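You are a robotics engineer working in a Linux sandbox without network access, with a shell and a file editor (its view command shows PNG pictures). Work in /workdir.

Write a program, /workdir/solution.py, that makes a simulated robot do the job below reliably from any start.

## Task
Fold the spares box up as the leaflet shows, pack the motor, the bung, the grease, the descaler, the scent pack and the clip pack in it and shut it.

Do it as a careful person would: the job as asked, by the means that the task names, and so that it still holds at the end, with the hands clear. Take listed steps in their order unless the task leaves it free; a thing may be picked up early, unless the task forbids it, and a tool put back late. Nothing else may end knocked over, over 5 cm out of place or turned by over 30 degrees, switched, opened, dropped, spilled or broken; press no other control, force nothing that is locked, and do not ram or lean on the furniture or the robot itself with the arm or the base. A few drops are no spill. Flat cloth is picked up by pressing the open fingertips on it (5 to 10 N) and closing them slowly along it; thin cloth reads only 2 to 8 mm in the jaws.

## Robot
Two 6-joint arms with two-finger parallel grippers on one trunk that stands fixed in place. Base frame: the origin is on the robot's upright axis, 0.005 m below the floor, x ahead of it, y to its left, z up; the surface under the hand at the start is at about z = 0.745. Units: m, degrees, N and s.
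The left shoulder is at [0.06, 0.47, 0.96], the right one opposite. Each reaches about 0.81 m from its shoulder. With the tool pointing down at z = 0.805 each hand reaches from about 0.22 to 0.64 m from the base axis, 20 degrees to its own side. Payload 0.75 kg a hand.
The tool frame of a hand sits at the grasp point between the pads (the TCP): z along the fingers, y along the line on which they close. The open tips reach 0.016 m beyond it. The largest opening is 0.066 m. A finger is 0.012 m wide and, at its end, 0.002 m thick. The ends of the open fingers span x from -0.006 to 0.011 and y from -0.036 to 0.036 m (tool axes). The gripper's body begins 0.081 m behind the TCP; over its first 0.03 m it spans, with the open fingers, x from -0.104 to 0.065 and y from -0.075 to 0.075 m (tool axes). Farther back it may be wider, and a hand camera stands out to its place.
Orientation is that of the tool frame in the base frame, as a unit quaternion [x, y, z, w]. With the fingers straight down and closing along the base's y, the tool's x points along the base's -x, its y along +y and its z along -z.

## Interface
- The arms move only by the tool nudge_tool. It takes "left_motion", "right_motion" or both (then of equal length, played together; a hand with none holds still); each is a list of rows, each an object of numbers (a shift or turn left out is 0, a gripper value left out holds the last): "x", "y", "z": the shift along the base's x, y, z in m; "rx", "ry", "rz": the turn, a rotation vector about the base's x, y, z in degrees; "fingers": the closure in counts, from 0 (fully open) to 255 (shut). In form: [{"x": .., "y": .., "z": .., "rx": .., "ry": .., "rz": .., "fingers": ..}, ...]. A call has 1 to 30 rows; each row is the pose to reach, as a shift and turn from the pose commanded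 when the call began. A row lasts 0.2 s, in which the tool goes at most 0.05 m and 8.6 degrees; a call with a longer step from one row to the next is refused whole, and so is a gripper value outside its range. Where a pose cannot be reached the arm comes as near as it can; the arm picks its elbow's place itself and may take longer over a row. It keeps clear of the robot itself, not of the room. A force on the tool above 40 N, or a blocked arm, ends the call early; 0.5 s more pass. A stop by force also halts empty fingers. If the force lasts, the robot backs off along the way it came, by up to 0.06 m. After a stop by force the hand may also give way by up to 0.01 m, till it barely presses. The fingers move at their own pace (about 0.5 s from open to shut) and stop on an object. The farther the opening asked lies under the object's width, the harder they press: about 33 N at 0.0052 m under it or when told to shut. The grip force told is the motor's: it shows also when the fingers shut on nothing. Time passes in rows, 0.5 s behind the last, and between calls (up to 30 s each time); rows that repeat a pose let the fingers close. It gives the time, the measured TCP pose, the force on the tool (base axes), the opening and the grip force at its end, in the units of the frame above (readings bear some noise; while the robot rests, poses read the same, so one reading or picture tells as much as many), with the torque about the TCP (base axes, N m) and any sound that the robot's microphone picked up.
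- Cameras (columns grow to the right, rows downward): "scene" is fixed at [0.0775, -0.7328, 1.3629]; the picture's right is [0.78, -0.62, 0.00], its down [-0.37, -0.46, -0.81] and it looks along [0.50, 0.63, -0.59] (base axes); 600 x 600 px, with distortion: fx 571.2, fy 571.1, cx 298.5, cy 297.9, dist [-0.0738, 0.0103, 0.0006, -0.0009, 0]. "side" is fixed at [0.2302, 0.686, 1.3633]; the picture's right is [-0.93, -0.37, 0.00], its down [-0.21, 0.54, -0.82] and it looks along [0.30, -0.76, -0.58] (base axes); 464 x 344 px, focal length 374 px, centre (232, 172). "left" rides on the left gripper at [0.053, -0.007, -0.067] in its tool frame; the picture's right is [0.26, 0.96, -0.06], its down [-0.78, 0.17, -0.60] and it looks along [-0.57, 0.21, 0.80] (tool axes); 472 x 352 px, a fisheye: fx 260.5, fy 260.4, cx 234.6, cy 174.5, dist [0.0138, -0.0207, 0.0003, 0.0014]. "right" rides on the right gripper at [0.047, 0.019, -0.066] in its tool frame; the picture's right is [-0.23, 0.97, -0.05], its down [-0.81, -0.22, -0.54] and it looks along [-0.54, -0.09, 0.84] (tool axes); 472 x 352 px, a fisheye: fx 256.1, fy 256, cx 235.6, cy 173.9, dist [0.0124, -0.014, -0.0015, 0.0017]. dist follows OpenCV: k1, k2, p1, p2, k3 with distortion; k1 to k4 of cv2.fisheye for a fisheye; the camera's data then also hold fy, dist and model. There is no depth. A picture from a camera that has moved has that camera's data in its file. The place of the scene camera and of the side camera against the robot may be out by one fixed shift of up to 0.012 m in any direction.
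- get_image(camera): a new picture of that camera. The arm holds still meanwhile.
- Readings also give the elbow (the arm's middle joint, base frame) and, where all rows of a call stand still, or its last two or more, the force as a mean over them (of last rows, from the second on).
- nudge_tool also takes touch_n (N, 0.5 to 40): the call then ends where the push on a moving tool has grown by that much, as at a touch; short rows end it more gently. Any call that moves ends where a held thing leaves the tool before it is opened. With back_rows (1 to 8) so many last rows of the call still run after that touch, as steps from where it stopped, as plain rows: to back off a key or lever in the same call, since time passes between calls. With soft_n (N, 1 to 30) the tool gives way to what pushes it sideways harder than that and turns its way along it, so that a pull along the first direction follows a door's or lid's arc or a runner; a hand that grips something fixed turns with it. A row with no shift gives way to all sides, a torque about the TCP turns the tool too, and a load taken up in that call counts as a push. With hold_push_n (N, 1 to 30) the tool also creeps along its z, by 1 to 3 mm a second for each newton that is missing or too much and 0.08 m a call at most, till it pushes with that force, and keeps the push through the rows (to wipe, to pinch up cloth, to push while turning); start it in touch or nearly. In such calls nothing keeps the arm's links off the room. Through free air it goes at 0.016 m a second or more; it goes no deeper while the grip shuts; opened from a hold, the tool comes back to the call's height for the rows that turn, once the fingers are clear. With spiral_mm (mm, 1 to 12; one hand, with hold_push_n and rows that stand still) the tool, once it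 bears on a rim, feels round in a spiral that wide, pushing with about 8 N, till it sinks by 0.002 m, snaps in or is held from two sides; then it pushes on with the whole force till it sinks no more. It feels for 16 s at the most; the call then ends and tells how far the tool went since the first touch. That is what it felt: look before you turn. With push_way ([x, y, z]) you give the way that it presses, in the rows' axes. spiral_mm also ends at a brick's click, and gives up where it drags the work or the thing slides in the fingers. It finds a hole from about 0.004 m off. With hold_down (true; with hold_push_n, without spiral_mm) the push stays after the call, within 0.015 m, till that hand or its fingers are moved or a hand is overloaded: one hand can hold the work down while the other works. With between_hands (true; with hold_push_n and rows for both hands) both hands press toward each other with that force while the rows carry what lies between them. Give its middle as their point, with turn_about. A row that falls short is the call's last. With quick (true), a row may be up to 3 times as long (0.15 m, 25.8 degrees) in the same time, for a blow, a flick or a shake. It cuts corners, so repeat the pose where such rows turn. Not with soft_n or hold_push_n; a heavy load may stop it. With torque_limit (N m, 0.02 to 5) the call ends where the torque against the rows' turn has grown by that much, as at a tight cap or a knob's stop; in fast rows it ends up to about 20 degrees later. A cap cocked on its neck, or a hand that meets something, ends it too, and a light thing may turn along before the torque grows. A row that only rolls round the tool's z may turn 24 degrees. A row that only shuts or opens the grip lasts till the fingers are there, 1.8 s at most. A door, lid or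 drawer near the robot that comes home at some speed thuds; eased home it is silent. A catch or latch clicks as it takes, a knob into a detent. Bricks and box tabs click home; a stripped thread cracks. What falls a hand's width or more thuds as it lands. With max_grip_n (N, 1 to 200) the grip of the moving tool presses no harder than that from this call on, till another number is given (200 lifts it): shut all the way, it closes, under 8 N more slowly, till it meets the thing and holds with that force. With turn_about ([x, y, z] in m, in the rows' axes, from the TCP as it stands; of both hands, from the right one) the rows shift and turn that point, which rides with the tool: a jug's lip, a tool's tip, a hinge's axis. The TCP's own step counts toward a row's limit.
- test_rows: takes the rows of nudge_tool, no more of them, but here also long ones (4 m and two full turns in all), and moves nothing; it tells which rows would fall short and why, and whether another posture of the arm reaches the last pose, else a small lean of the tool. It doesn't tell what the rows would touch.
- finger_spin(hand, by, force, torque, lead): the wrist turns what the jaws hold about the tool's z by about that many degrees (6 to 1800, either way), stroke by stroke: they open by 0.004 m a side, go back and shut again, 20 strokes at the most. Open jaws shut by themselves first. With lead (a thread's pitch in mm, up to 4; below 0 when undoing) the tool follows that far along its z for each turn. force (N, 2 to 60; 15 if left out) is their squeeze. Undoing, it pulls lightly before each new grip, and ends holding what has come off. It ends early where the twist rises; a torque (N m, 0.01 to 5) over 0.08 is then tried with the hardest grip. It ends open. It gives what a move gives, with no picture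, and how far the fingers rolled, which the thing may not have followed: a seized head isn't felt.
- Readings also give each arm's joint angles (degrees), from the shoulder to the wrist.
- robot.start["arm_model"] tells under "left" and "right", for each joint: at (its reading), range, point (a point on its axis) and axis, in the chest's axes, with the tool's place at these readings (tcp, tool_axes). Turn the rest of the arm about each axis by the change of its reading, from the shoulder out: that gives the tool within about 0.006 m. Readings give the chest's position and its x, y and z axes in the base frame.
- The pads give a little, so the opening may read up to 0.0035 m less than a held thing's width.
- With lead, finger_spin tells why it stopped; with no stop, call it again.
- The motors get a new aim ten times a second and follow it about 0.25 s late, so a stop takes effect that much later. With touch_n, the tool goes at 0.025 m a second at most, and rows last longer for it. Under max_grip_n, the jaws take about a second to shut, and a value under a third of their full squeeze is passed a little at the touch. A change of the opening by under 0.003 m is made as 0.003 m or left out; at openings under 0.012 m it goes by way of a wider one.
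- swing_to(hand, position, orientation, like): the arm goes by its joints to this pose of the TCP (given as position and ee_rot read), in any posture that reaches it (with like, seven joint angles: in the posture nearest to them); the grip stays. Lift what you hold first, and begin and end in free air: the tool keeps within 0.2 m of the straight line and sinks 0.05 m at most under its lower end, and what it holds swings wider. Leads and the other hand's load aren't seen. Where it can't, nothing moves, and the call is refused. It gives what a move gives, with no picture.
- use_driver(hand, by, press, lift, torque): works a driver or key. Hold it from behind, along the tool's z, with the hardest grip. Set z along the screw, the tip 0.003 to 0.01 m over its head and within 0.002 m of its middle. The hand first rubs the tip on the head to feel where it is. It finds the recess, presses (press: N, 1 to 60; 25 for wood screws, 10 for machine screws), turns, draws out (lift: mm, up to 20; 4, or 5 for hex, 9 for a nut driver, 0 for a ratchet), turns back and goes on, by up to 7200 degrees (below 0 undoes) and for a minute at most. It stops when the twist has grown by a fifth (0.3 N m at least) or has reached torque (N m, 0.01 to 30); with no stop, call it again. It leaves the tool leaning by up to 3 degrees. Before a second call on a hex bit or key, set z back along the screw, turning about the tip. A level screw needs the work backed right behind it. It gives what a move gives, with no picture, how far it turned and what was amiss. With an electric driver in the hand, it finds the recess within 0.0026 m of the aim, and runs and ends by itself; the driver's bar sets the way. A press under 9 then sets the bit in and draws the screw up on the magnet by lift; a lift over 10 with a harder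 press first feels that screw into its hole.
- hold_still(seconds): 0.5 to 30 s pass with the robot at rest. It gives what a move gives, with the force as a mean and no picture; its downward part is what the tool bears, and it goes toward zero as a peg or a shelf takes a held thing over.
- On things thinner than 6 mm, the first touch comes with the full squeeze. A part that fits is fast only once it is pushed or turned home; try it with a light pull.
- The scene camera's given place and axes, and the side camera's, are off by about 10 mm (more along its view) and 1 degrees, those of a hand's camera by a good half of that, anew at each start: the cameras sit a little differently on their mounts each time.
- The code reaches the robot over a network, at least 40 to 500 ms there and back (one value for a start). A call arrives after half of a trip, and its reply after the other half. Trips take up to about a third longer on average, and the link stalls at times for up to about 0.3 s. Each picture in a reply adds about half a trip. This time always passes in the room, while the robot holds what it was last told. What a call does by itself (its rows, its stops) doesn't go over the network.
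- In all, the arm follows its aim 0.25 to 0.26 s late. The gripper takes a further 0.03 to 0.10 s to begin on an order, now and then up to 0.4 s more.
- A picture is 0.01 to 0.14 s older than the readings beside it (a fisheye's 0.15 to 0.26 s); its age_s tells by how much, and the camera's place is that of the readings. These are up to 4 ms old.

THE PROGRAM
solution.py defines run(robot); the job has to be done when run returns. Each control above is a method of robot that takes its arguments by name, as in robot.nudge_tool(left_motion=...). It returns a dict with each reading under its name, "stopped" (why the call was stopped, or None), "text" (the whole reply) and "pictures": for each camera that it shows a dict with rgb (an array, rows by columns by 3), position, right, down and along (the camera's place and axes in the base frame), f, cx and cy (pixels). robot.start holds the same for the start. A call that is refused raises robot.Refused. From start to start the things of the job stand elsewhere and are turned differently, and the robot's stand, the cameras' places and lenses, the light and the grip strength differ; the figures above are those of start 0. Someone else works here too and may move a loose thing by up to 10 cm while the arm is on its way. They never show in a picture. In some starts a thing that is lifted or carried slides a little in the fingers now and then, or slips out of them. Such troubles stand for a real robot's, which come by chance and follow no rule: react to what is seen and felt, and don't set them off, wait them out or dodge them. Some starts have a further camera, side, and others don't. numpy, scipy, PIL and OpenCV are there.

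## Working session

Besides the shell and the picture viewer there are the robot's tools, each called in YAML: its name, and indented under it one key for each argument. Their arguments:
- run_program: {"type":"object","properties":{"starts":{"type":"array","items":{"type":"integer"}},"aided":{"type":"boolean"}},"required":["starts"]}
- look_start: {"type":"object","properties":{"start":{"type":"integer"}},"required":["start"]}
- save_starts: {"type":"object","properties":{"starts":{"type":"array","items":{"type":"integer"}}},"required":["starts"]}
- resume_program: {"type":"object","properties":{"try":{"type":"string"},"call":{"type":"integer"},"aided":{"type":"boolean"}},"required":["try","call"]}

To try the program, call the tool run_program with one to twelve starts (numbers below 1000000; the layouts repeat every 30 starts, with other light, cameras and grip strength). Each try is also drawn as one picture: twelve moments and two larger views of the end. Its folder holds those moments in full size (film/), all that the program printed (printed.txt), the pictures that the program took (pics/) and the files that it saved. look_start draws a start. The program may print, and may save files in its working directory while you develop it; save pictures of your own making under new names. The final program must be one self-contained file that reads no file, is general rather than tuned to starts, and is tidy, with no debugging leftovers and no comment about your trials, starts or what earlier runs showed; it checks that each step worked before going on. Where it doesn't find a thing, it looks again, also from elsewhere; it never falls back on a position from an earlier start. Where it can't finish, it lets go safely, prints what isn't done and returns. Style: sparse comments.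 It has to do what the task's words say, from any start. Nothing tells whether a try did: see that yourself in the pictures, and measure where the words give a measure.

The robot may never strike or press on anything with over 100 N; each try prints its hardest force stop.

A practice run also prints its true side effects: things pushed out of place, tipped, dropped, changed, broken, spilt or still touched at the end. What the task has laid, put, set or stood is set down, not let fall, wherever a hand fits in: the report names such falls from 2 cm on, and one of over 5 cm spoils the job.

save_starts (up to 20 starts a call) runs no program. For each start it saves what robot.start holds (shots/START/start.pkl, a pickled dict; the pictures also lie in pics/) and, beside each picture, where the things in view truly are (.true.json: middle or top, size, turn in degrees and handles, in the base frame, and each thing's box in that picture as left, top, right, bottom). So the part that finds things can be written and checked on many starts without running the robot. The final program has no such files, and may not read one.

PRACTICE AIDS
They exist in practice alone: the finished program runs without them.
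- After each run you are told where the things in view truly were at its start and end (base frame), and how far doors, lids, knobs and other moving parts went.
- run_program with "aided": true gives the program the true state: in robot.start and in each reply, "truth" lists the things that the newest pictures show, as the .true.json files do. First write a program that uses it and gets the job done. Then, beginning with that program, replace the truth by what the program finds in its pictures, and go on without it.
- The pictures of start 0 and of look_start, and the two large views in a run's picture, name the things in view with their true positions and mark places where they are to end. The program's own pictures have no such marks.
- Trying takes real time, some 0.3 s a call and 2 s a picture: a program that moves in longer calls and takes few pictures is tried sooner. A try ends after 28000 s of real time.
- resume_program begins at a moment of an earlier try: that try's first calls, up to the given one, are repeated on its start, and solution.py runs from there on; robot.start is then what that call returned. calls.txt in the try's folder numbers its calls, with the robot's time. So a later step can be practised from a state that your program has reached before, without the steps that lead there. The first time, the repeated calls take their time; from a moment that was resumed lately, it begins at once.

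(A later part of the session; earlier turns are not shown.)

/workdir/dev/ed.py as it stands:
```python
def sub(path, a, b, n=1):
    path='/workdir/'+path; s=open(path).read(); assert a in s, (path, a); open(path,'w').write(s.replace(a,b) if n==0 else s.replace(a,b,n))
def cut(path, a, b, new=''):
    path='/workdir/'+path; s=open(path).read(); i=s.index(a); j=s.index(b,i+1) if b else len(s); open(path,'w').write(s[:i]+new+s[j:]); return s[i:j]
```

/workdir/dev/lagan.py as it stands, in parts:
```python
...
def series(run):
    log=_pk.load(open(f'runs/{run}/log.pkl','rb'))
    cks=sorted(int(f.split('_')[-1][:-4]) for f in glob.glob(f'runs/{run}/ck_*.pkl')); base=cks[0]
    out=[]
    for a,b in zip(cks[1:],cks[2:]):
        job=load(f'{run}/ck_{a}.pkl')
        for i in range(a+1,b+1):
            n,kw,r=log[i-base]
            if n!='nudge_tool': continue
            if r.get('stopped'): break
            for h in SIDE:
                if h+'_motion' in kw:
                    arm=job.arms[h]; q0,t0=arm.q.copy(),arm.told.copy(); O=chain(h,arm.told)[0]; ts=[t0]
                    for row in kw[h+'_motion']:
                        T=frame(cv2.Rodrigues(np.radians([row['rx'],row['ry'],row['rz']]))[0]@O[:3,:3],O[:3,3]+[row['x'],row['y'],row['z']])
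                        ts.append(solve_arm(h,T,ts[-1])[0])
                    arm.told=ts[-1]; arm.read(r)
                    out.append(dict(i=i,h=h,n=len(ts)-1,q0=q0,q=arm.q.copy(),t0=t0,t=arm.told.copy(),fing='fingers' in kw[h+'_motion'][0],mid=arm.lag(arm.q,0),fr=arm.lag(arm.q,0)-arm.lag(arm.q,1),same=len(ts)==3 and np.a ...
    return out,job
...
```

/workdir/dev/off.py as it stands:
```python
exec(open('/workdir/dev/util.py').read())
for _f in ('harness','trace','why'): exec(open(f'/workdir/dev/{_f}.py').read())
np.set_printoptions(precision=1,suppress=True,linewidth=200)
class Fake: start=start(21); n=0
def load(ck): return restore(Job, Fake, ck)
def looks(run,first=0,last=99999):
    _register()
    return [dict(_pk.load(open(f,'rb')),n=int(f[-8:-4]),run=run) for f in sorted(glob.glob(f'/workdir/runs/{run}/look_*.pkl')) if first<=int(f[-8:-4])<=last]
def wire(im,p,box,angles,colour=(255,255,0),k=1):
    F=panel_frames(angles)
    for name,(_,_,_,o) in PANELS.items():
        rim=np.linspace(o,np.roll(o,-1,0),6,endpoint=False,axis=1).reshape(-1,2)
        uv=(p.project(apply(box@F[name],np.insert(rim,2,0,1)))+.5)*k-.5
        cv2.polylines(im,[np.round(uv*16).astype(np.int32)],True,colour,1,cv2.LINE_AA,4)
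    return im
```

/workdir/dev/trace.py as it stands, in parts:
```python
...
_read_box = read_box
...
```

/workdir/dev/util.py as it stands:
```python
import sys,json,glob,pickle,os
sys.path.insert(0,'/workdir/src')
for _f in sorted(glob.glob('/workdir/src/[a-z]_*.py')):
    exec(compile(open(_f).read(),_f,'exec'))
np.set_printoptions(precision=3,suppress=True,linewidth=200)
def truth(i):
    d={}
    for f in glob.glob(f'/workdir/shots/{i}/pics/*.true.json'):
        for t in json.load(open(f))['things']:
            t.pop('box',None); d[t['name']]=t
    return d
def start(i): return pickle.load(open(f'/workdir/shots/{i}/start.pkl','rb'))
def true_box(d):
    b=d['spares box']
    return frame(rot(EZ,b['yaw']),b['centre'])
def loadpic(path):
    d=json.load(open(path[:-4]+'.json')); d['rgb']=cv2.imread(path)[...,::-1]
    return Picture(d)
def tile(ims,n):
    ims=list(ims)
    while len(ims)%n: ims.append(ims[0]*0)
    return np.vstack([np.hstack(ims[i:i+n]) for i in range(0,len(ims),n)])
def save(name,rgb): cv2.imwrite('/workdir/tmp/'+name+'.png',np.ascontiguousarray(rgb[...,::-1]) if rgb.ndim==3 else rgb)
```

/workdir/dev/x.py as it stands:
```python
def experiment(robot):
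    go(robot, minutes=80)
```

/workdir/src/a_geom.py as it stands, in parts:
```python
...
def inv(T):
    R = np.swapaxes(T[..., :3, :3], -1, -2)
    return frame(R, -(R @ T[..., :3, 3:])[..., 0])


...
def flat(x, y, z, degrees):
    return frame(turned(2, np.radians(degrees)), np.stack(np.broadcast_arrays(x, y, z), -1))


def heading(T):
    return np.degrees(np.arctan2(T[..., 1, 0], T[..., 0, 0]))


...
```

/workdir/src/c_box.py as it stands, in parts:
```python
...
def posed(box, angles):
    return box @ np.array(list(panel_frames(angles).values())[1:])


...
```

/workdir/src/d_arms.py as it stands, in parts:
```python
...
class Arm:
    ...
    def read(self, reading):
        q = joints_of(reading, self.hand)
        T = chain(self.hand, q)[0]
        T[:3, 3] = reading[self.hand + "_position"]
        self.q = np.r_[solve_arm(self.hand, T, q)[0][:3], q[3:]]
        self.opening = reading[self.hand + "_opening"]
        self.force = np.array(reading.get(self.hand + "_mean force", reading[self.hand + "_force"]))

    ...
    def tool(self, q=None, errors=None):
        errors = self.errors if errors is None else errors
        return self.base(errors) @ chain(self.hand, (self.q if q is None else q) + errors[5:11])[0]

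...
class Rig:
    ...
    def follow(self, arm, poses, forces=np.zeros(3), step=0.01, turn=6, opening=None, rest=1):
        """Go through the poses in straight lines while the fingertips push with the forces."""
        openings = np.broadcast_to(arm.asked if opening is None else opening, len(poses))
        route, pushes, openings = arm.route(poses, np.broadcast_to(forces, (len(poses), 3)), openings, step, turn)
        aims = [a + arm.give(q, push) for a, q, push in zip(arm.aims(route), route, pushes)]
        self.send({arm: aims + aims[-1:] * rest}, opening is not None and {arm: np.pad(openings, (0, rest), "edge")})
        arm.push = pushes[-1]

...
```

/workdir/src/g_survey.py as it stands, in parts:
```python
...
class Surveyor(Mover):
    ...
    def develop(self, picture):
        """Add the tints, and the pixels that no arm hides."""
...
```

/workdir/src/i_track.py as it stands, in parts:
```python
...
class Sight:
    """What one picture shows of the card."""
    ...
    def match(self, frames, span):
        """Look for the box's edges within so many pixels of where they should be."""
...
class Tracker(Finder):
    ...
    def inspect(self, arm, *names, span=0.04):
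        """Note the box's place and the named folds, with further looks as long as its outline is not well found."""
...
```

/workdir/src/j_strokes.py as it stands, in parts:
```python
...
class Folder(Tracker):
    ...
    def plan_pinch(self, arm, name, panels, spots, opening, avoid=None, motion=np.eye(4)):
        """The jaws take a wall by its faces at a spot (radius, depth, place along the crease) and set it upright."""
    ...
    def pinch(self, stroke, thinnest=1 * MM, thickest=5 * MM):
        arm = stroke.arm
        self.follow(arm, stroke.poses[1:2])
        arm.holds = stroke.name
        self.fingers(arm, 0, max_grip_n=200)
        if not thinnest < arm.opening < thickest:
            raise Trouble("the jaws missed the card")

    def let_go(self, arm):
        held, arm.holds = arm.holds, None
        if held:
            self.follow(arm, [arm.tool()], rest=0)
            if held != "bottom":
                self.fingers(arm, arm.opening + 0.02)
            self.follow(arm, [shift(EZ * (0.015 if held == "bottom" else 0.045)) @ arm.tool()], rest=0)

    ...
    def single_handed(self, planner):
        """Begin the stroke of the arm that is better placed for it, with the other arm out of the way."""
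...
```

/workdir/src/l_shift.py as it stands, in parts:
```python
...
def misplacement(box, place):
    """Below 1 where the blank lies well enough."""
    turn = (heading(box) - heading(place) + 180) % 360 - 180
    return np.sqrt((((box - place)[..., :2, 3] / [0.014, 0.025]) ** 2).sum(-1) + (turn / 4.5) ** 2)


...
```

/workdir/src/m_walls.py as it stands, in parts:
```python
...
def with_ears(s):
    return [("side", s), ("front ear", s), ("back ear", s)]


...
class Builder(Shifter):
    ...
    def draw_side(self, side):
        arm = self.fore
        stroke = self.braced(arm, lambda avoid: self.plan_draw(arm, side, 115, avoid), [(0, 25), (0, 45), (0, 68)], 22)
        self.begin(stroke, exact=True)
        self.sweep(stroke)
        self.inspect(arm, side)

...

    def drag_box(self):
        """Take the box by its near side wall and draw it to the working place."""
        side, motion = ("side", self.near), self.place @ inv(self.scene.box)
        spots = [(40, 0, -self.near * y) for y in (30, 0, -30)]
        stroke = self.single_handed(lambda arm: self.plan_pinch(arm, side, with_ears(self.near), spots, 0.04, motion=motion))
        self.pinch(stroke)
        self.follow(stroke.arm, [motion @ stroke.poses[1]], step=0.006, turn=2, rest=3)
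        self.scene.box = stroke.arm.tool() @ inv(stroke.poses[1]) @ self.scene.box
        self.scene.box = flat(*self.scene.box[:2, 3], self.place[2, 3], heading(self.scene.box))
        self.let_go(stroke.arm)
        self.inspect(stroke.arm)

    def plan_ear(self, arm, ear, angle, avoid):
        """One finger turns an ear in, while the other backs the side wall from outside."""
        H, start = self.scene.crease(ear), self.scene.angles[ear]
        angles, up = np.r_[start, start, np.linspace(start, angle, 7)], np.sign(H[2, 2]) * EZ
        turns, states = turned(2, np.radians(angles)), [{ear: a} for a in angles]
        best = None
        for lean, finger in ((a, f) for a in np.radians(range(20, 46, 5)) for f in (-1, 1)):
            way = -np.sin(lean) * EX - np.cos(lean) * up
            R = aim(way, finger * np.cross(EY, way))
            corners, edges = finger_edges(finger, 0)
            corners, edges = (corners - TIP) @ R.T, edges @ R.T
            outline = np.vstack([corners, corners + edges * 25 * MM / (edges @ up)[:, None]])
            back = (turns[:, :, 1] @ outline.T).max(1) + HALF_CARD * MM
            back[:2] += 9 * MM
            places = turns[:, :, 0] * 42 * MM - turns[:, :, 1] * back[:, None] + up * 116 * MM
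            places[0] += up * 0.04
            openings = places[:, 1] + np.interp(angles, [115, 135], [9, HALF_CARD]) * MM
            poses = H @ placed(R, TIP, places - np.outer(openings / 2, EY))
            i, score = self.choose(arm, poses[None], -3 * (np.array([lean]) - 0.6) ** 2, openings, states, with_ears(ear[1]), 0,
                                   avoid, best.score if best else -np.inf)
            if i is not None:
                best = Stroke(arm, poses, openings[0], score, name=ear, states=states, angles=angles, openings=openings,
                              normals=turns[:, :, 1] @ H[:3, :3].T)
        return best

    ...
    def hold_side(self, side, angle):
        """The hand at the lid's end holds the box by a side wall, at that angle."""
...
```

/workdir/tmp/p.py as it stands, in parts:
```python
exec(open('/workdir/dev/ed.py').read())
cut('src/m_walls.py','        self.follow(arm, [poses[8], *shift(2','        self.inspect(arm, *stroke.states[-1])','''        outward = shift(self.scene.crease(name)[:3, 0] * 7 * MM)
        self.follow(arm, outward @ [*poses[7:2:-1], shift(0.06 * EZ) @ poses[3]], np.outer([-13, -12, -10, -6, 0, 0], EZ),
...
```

```bash
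cd /workdir && cat > tmp/e1.py <<'E'
exec(open('/workdir/dev/ed.py').read())
cut('src/m_walls.py','    def drag_box(self):','    def plan_ear','''    def slide_held(self, arm, place):
        T = arm.tool()
        self.follow(arm, [place @ inv(self.scene.box) @ T], step=0.006, turn=2, rest=3)
        box = arm.tool() @ inv(T) @ self.scene.box
        self.scene.box = flat(*box[:2, 3], place[2, 3], heading(box))

    def drag_box(self):
        """Take the box by its near side wall and draw it to the working place."""
        side, motion = ("side", self.near), self.place @ inv(self.scene.box)
        spots = [(40, 0, -self.near * y) for y in (30, 0, -30)]
        stroke = self.single_handed(lambda arm: self.plan_pinch(arm, side, with_ears(self.near), spots, 0.04, motion=motion))
        self.pinch(stroke)
        self.slide_held(stroke.arm, self.place)
        self.let_go(stroke.arm)
        self.inspect(stroke.arm)

''')
sub('src/m_walls.py','''        arm = self.fore
        self.let_go(self.aft)
        self.scene.angles.update({side: min''','''        arm, within_reach = self.fore, self.place @ flat(0.005 * self.near, 0.015, 0, -3 * self.near)
        if misplacement(self.scene.box, within_reach) > 0.7:
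            self.hold_side(("side", self.near), 88)
            self.slide_held(self.aft, within_reach)
        self.let_go(self.aft)
        self.scene.angles.update({side: min''')
E
python3 tmp/e1.py; dev/build.sh dev/trace.py dev/x.py; cat dev/vw.py; ls runs/070_start48 | grep look_05[6-9] | tr '\n' ' '; sed -n 1,261p src/d_arms.py
```

```text
exec(open('/workdir/dev/off.py').read())
ims=[]
for a in sys.argv[1:]:
    run,ns=a.split(':')
    for n in ns.split(','):
      for l in looks(run,int(n.split('-')[0]),int(n.split('-')[-1])):
        im=l['picture'].rgb.copy(); cv2.putText(im,'%d %s %s'%(l['n'],l['stack'][-1],l['stack'][-1]=='view' and [brief(x) for x in l['names'] or []]),(4,14),0,.5,(255,255,0),1); ims.append(cv2.resize(im,(400,300),interpolation=cv2.INTER_AREA))
save('a',tile(ims,4))
look_0567.pkl look_0575.pkl look_0577.pkl look_0585.pkl look_0587.pkl look_0596.pkl look_0598.pkl class Trouble(Exception):
    """A step did not work."""


class FellShort(Trouble):
    """An arm could not take a pose."""


MAX_OPENING = 0.066
TIP = np.array([3, 0, 15]) * MM
NO_LOAD = np.zeros((0, 4))
STIFFNESS = np.array([45, 265, 227, 78, 37, 10.4])
SAG = np.radians([0, 0.168, 0.158, 0.8, 0.7, 0])
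FRICTION = np.radians([0.22, 0.1, 0.3, 0.12, 0.06, 0.3])
LOAD_FRICTION = np.radians([0, 0.09, 0.035, 0, 0, 0])


def gravity_torque(hand, q):
    tool, points, axes = chain(hand, q)
    masses = np.array([0, 0.79, 0.32, 0.41, 0.115, 0.6])
    forearm = points[3] - points[2]
    centres = np.array([points[0], points[1] + 0.7 * (points[2] - points[1]), points[2] + 0.35 * forearm,
                        points[2] + 0.84 * forearm, points[3] + 0.047 * axes[5], apply(tool, [-0.015, 0, -0.09])])
    carried = np.cumsum(masses[::-1])[::-1]
    lever = np.cumsum((masses[:, None] * centres)[::-1], 0)[::-1] - carried[:, None] * points
    return 9.81 * (axes[:, 1] * lever[:, 0] - axes[:, 0] * lever[:, 1])


def between(A, B, t):
    turn = cv2.Rodrigues(rotvec(B[:3, :3] @ A[:3, :3].T) * t)[0]
    return frame(turn @ A[:3, :3], A[:3, 3] + t * (B[:3, 3] - A[:3, 3]))


def apart(A, B):
    """Distance in metres and angle in degrees between two poses."""
    cosine = ((A[..., :3, :3] * B[..., :3, :3]).sum((-1, -2)) - 1) / 2
    return np.linalg.norm(B[..., :3, 3] - A[..., :3, 3], axis=-1), np.degrees(np.arccos(np.clip(cosine, -1, 1)))


class Arm:
    """One arm: its readings, what it was told, and where it truly is."""

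    def __init__(self, hand, start):
        self.hand = hand
        self.shoulder = SHOULDER * [1, SIDE[hand], 1]
        self.errors = np.zeros(17)
        self.read(start)
        self.camera = Picture(start["pictures"][hand])
        self.mount = inv(chain(hand, self.q)[0]) @ self.camera.pose
        self.sag, self.drag = np.ones(6), np.ones(6)
        self.lags = []
        self.load, self.holds = NO_LOAD, None
        self.asked = self.opening
        self.guess_told()

    def guess_told(self, halted=False):
        """Work out the joints' aims from the motors' torque; after a stop they merely bear the arm's weight."""
        self.way, self.push, self.arrivals = np.zeros(6), np.zeros(3), 0
        _, points, axes = chain(self.hand, self.q)
        sag = self.lag(self.q, self.way)
        self.told = self.q - (0.8 * sag if halted else sag + np.cross(axes, points[3] - points) @ self.force / STIFFNESS)

    def read(self, reading):
        q = joints_of(reading, self.hand)
        T = chain(self.hand, q)[0]
        T[:3, 3] = reading[self.hand + "_position"]
        self.q = np.r_[solve_arm(self.hand, T, q)[0][:3], q[3:]]
        self.opening = reading[self.hand + "_opening"]
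        self.force = np.array(reading.get(self.hand + "_mean force", reading[self.hand + "_force"]))

    def base(self, errors):
        return frame(None, self.shoulder) @ twist(np.append(errors[:5], 0)) @ frame(None, -self.shoulder)

    def tool(self, q=None, errors=None):
        errors = self.errors if errors is None else errors
        return self.base(errors) @ chain(self.hand, (self.q if q is None else q) + errors[5:11])[0]

    def lens(self, errors=None):
        return self.mount @ twist((self.errors if errors is None else errors)[11:])

    def solve(self, T, near=None):
        offsets = self.errors[5:11]
        q, spare = solve_arm(self.hand, inv(self.base(self.errors)) @ T, None if near is None else near + offsets)
        return q - offsets, spare

    def lag(self, q, way):
        """How far the joints stay off their aim when they move that way."""
        load = gravity_torque(self.hand, q)
        return self.sag * SAG * load - way * self.drag * (FRICTION + LOAD_FRICTION * np.abs(load))

    def learn_lag(self, moved):
        self.arrivals += 1
        self.told = self.told + (self.q - self.told - self.lag(self.q, self.way)) * moved / min(self.arrivals + 2, 8)
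        load = gravity_torque(self.hand, self.q)
        terms = [SAG * load, -self.way * (FRICTION + LOAD_FRICTION * np.abs(load)), self.q - self.told]
        self.lags = self.lags[-40:] + [np.array(terms) * moved]
        for j, data in enumerate(np.degrees(self.lags).transpose(2, 0, 1)):
            data = np.vstack([data, [[0.4, 0, 0.4], [0, 0.2, 0.2]]])
            self.sag[j], self.drag[j] = np.clip(np.linalg.lstsq(data[:, :2], data[:, 2], rcond=None)[0], 0, 2.5)

    def route(self, poses, forces, openings, step, turn):
        """Joint angles, pushes and openings along straight lines through the poses."""
        route, loads, A = [self.q], [np.append(self.push, self.asked)], self.tool()
        for B, load in zip(poses, np.column_stack([forces, openings])):
            distance, angle = apart(A, B)
            count = max(1, int(np.ceil(max(distance / step, angle / turn, np.linalg.norm(load - loads[-1]) / 4))))
            loads += list(np.linspace(loads[-1], load, count + 1)[1:])
            for i in range(count):
                route.append(self.solve(between(A, B, (i + 1) / count), route[-1])[0])
            A = B
        return route[1:], np.array(loads)[1:, :3], np.array(loads)[1:, 3]

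    def give(self, q, force):
        """How far the aims have to lead the joints for the fingertips to push with that force."""
        tool, points, axes = chain(self.hand, q)
        return np.cross(axes, apply(tool, TIP) - points) @ force / STIFFNESS

    def yielding(self, force):
        """How far that force moves the free fingertips."""
        return apply(self.tool(self.q + self.give(self.q, force)), TIP) - apply(self.tool(), TIP)

    def bridged(self, aims, openings):
        """(aim, opening) rows, with further ones wherever a step is too long for a row."""
        rows = [(self.told, None)]
        for q, opening in zip(aims, np.broadcast_to(openings, len(aims))):
            distance, angle = apart(chain(self.hand, rows[-1][0])[0], chain(self.hand, q)[0])
            rows += [(a, opening) for a in np.linspace(rows[-1][0], q, int(max(distance / 0.04, angle / 7.5)) + 2)[1:]]
        return rows[1:]

    def rows(self, plan):
        origin, rows = chain(self.hand, self.told)[0], []
        for self.told, opening in plan:
            T = chain(self.hand, self.told)[0]
            values = np.r_[T[:3, 3] - origin[:3, 3], np.degrees(rotvec(T[:3, :3] @ origin[:3, :3].T))]
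            rows.append(dict(zip(("x", "y", "z", "rx", "ry", "rz"), values.tolist())))
            if opening is not None:
                self.asked, rows[-1]["fingers"] = float(opening), closure(opening)
        return rows

    def aims(self, route):
        """What the joints have to be told in order to follow the route."""
        aims, at = [], self.q.copy()
        for q in route:
            moving = np.abs(q - at) > np.radians(0.03)
            self.way = np.where(moving, np.sign(q - at), self.way)
            at = np.where(moving, q, at)
            aims.append(q - self.lag(q, self.way))
        return aims


def closure(opening):
    return float(np.clip(255 * (1 - opening / MAX_OPENING), 0, 255))


class Rig:
    """Both arms and the cameras."""

    def __init__(self, robot):
        self.robot = robot
        self.arms = {hand: Arm(hand, robot.start) for hand in SIDE}
        self.reply = robot.start
        self.clicks = 0

    def other(self, arm):
        return self.arms["left" if arm.hand == "right" else "right"]

    def _note(self, reply):
        self.reply = reply
        self.clicks += str(reply.get("heard")).count("click")
        for arm in self.arms.values():
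            arm.read(reply)

    def send(self, aims, openings=None, **options):
        """Play joint aims, {arm: [q, ...]}, and openings, {arm: m or [m, ...]}, as rows."""
        plans = {arm: arm.bridged(qs, (openings or {}).get(arm)) for arm, qs in aims.items()}
        stops = 0
        while plans:
            count = min(30, max(map(len, plans.values())))
            motions = {arm.hand + "_motion": arm.rows((plan + plan[-1:] * count)[:count]) for arm, plan in plans.items()}
            try:
                self._note(self.robot.nudge_tool(**motions, **options))
                why = self.reply["stopped"]
            except self.robot.Refused as refusal:
                why = str(refusal)
            if not why and "short" in self.reply["text"]:
                for arm in plans:
                    arm.guess_told()
                raise FellShort("a move fell short")
            if not why:
                plans = {arm: plan[count:] for arm, plan in plans.items() if plan[count:]}
                continue
            row, stops = re.search(r"row (\d+)", why), stops + 1
            done = int(row[1]) - 1 if row else count
            pending = [(arm, arm.push, plans.get(arm, [])[done:] or [(arm.told, None)]) for arm in self.arms.values()]
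            for arm in self.arms.values():
                arm.guess_told(halted=why == self.reply["stopped"])
            if stops > 5 or "left the tool" not in why or any(len(arm.load) for arm in plans):
                raise Trouble(why)
            for arm, push, plan in pending:
                arm.push, plans[arm] = push, arm.bridged(*zip(*plan))

    def follow(self, arm, poses, forces=np.zeros(3), step=0.01, turn=6, opening=None, rest=1):
        """Go through the poses in straight lines while the fingertips push with the forces."""
        openings = np.broadcast_to(arm.asked if opening is None else opening, len(poses))
        route, pushes, openings = arm.route(poses, np.broadcast_to(forces, (len(poses), 3)), openings, step, turn)
        aims = [a + arm.give(q, push) for a, q, push in zip(arm.aims(route), route, pushes)]
        self.send({arm: aims + aims[-1:] * rest}, opening is not None and {arm: np.pad(openings, (0, rest), "edge")})
        arm.push = pushes[-1]

    def together(self, moves, count):
        """Move both hands at once: {arm: (poses, force)}, with count rows from each pose to the next."""
        aims = {}
        for arm, (poses, force) in moves.items():
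            route = [arm.solve(between(A, B, (i + 1) / count), arm.q)[0] for A, B in zip(poses, poses[1:]) for i in range(count)]
            aims[arm] = [a + arm.give(q, force) for a, q in zip(arm.aims(route), route)]
            arm.push = force
        self.send(aims)

    def reach(self, arm, T, way, most, within=1.2 * MM, tip=TIP, tries=4):
        """Adjust the push along a way until the fingertips are at their place; gives what they stay short by."""
        for _ in range(tries + 1):
            short = (apply(T, tip) - apply(arm.tool(), tip)) @ way
            more = np.clip(np.clip(short / (arm.yielding(way) @ way), -4, 4), -2 - arm.push @ way, most - arm.push @ way)
            if abs(short) < within or abs(more) < 0.1 or _ == tries:
                return short
            goal = arm.told + arm.give(arm.q, more * way)
            self.send({arm: [(arm.told + goal) / 2, goal, goal]})
            arm.push = arm.push + more * way

    def lean(self, arm, force, firm=1.0):
        """Push on what the fingertips rest against; firm is the share of the joints' friction that is added."""
        lead = arm.give(arm.q, force)
        arm.way = firm * np.clip(lead / np.radians(0.2), -1, 1)
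        goal = arm.q - arm.lag(arm.q, arm.way) + lead
        self.send({arm: arm.told + np.outer([0.35, 0.7, 1, 1], goal - arm.told)})
        arm.push = force

    def wait(self, seconds):
        self._note(self.robot.hold_still(seconds=seconds))

    def settle(self, arm, T, within=0.7 * MM, tries=3):
        """Correct a pose in free air."""
        goal = arm.solve(T, arm.q)[0]
        for _ in range(tries):
            if apart(arm.tool(), T)[0] < within:
                break
            miss = goal - arm.q
            way = np.where(np.abs(miss) > np.radians(0.05), np.sign(miss), arm.way)
            told = np.where(way == arm.way, arm.told + miss, goal - arm.lag(goal, 0.9 * way))
            arm.way = way
            self.send({arm: [told] * 2})

    def fingers(self, arm, opening, **options):
        self.send({arm: [arm.told] * 2}, {arm: [opening]}, **options)

    def look(self, arm):
        picture = Picture(self.robot.get_image(camera=arm.hand)["pictures"][arm.hand])
        picture.q = solve_arm(arm.hand, picture.pose @ inv(arm.mount), arm.q)[0]
        picture.arm, picture.other = arm, (self.other(arm).q, self.other(arm).opening)
        picture.pose = arm.tool(picture.q) @ arm.lens()
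        return picture
```

```bash
cd /workdir && cat > tmp/q5.py <<'E'
exec(open('/workdir/dev/off.py').read())
ims=[]
for run,a,b in [('070_start48',564,596),('070_start50',566,597)]:
    j=load(f'{run}/ck_{a}.pkl')
    for l in looks(run,a,b):
        if l['stack'][-1]!='view': continue
        p=l['picture']; im=p.rgb.copy(); s=Sight(j.develop(p),l['scene'])
        box,ang,f=_read_box([s],l['scene'].box,l['scene'].angles,l['names'],0.04)
        ch,uv,n,st,outer=s.match(posed(box,ang),2)
        for (u,v),x in zip(uv[outer],st[outer]): cv2.circle(im,(int(u),int(v)),2,(0,255,0) if x>.5 else (255,0,0),-1)
        cv2.putText(im,'%d %.2f'%(l['n'],f),(4,14),0,.5,(255,255,0),1); ims.append(im)
save('a',tile(ims[:6],3))
E
OMP_NUM_THREADS=1 python3 tmp/q5.py
```

```text
(no output)
```

View /workdir/tmp/a.png

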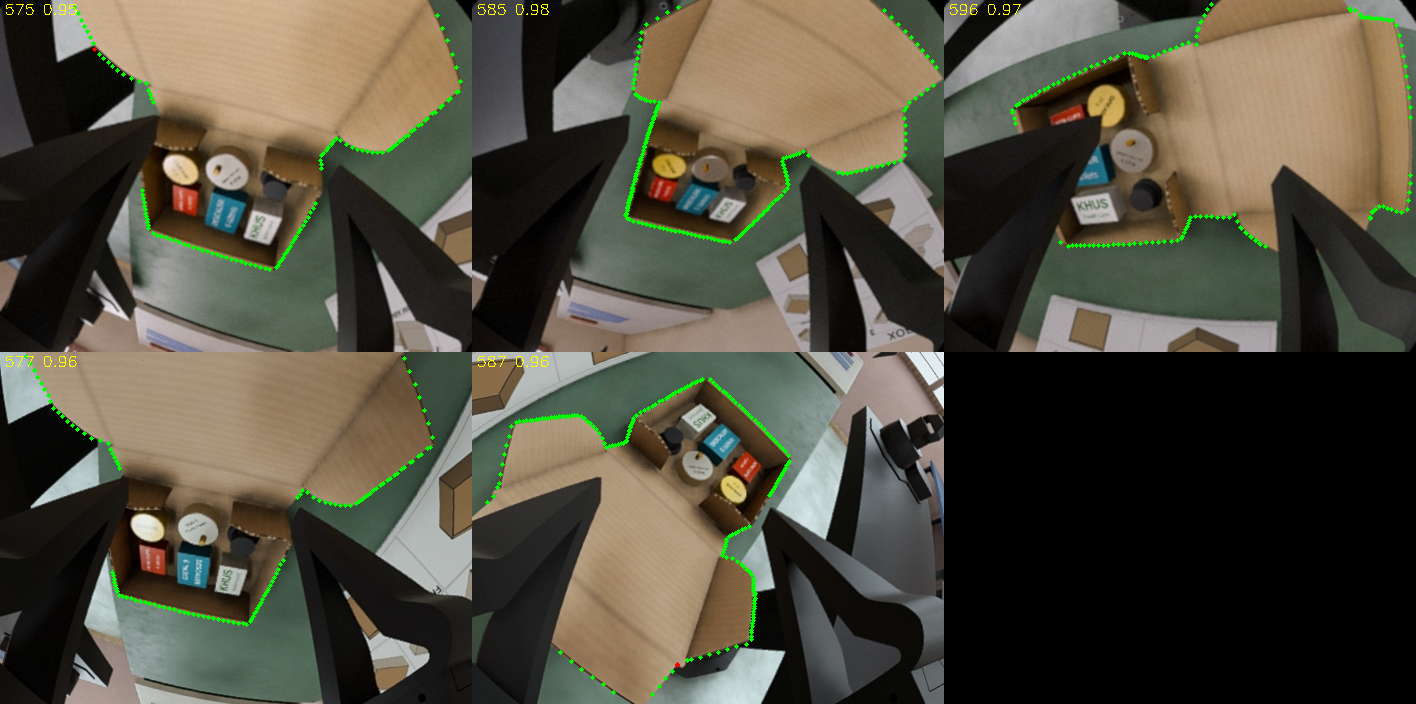

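```bash
cd /workdir && export OMP_NUM_THREADS=1; V=1 python3 dev/dry.py 14 22 2>&1 | grep -E "==|roll_front|lock_front|raise_|FAIL|cpu|drag" | cut -c1-200; rm -rf runs/0[0-5]*/pics runs/0[0-5]*/film; du -sh runs
```

```text
== 14 x400/400 miss 1: set_asidemotor R-0.0 (-34,0,-0) 0.4s
raise_front L-0.4 (-90,30,0) R-0.8 (94,60,90) 0.6s
roll_front L-0.5 (-90,35,180) R-0.1 (-90,0,-90) 0.4s
lock_front26 R-0.3 (65,60,-90) 0.2s
raise_back R-0.0 (90,0,-90) L-0.3 (-104,60,-105) 0.6s
| 15 s cpu, 1160 s sim
== 22 x400/400 miss 6: set_asidegrease L-0.0 (13,0,-0) 0.3s
raise_front L-0.4 (-90,20,-180) R-0.8 (90,60,90) 0.8s
roll_front L-0.5 (-90,35,180) R-0.1 (-90,0,-90) 0.5s
lock_front26 R-0.3 (65,60,-90) 0.2s
raise_back R-0.0 (90,0,-90) L-0.3 (-115,60,-105) 0.5s
| 16 s cpu, 1239 s sim
11G	runs
```

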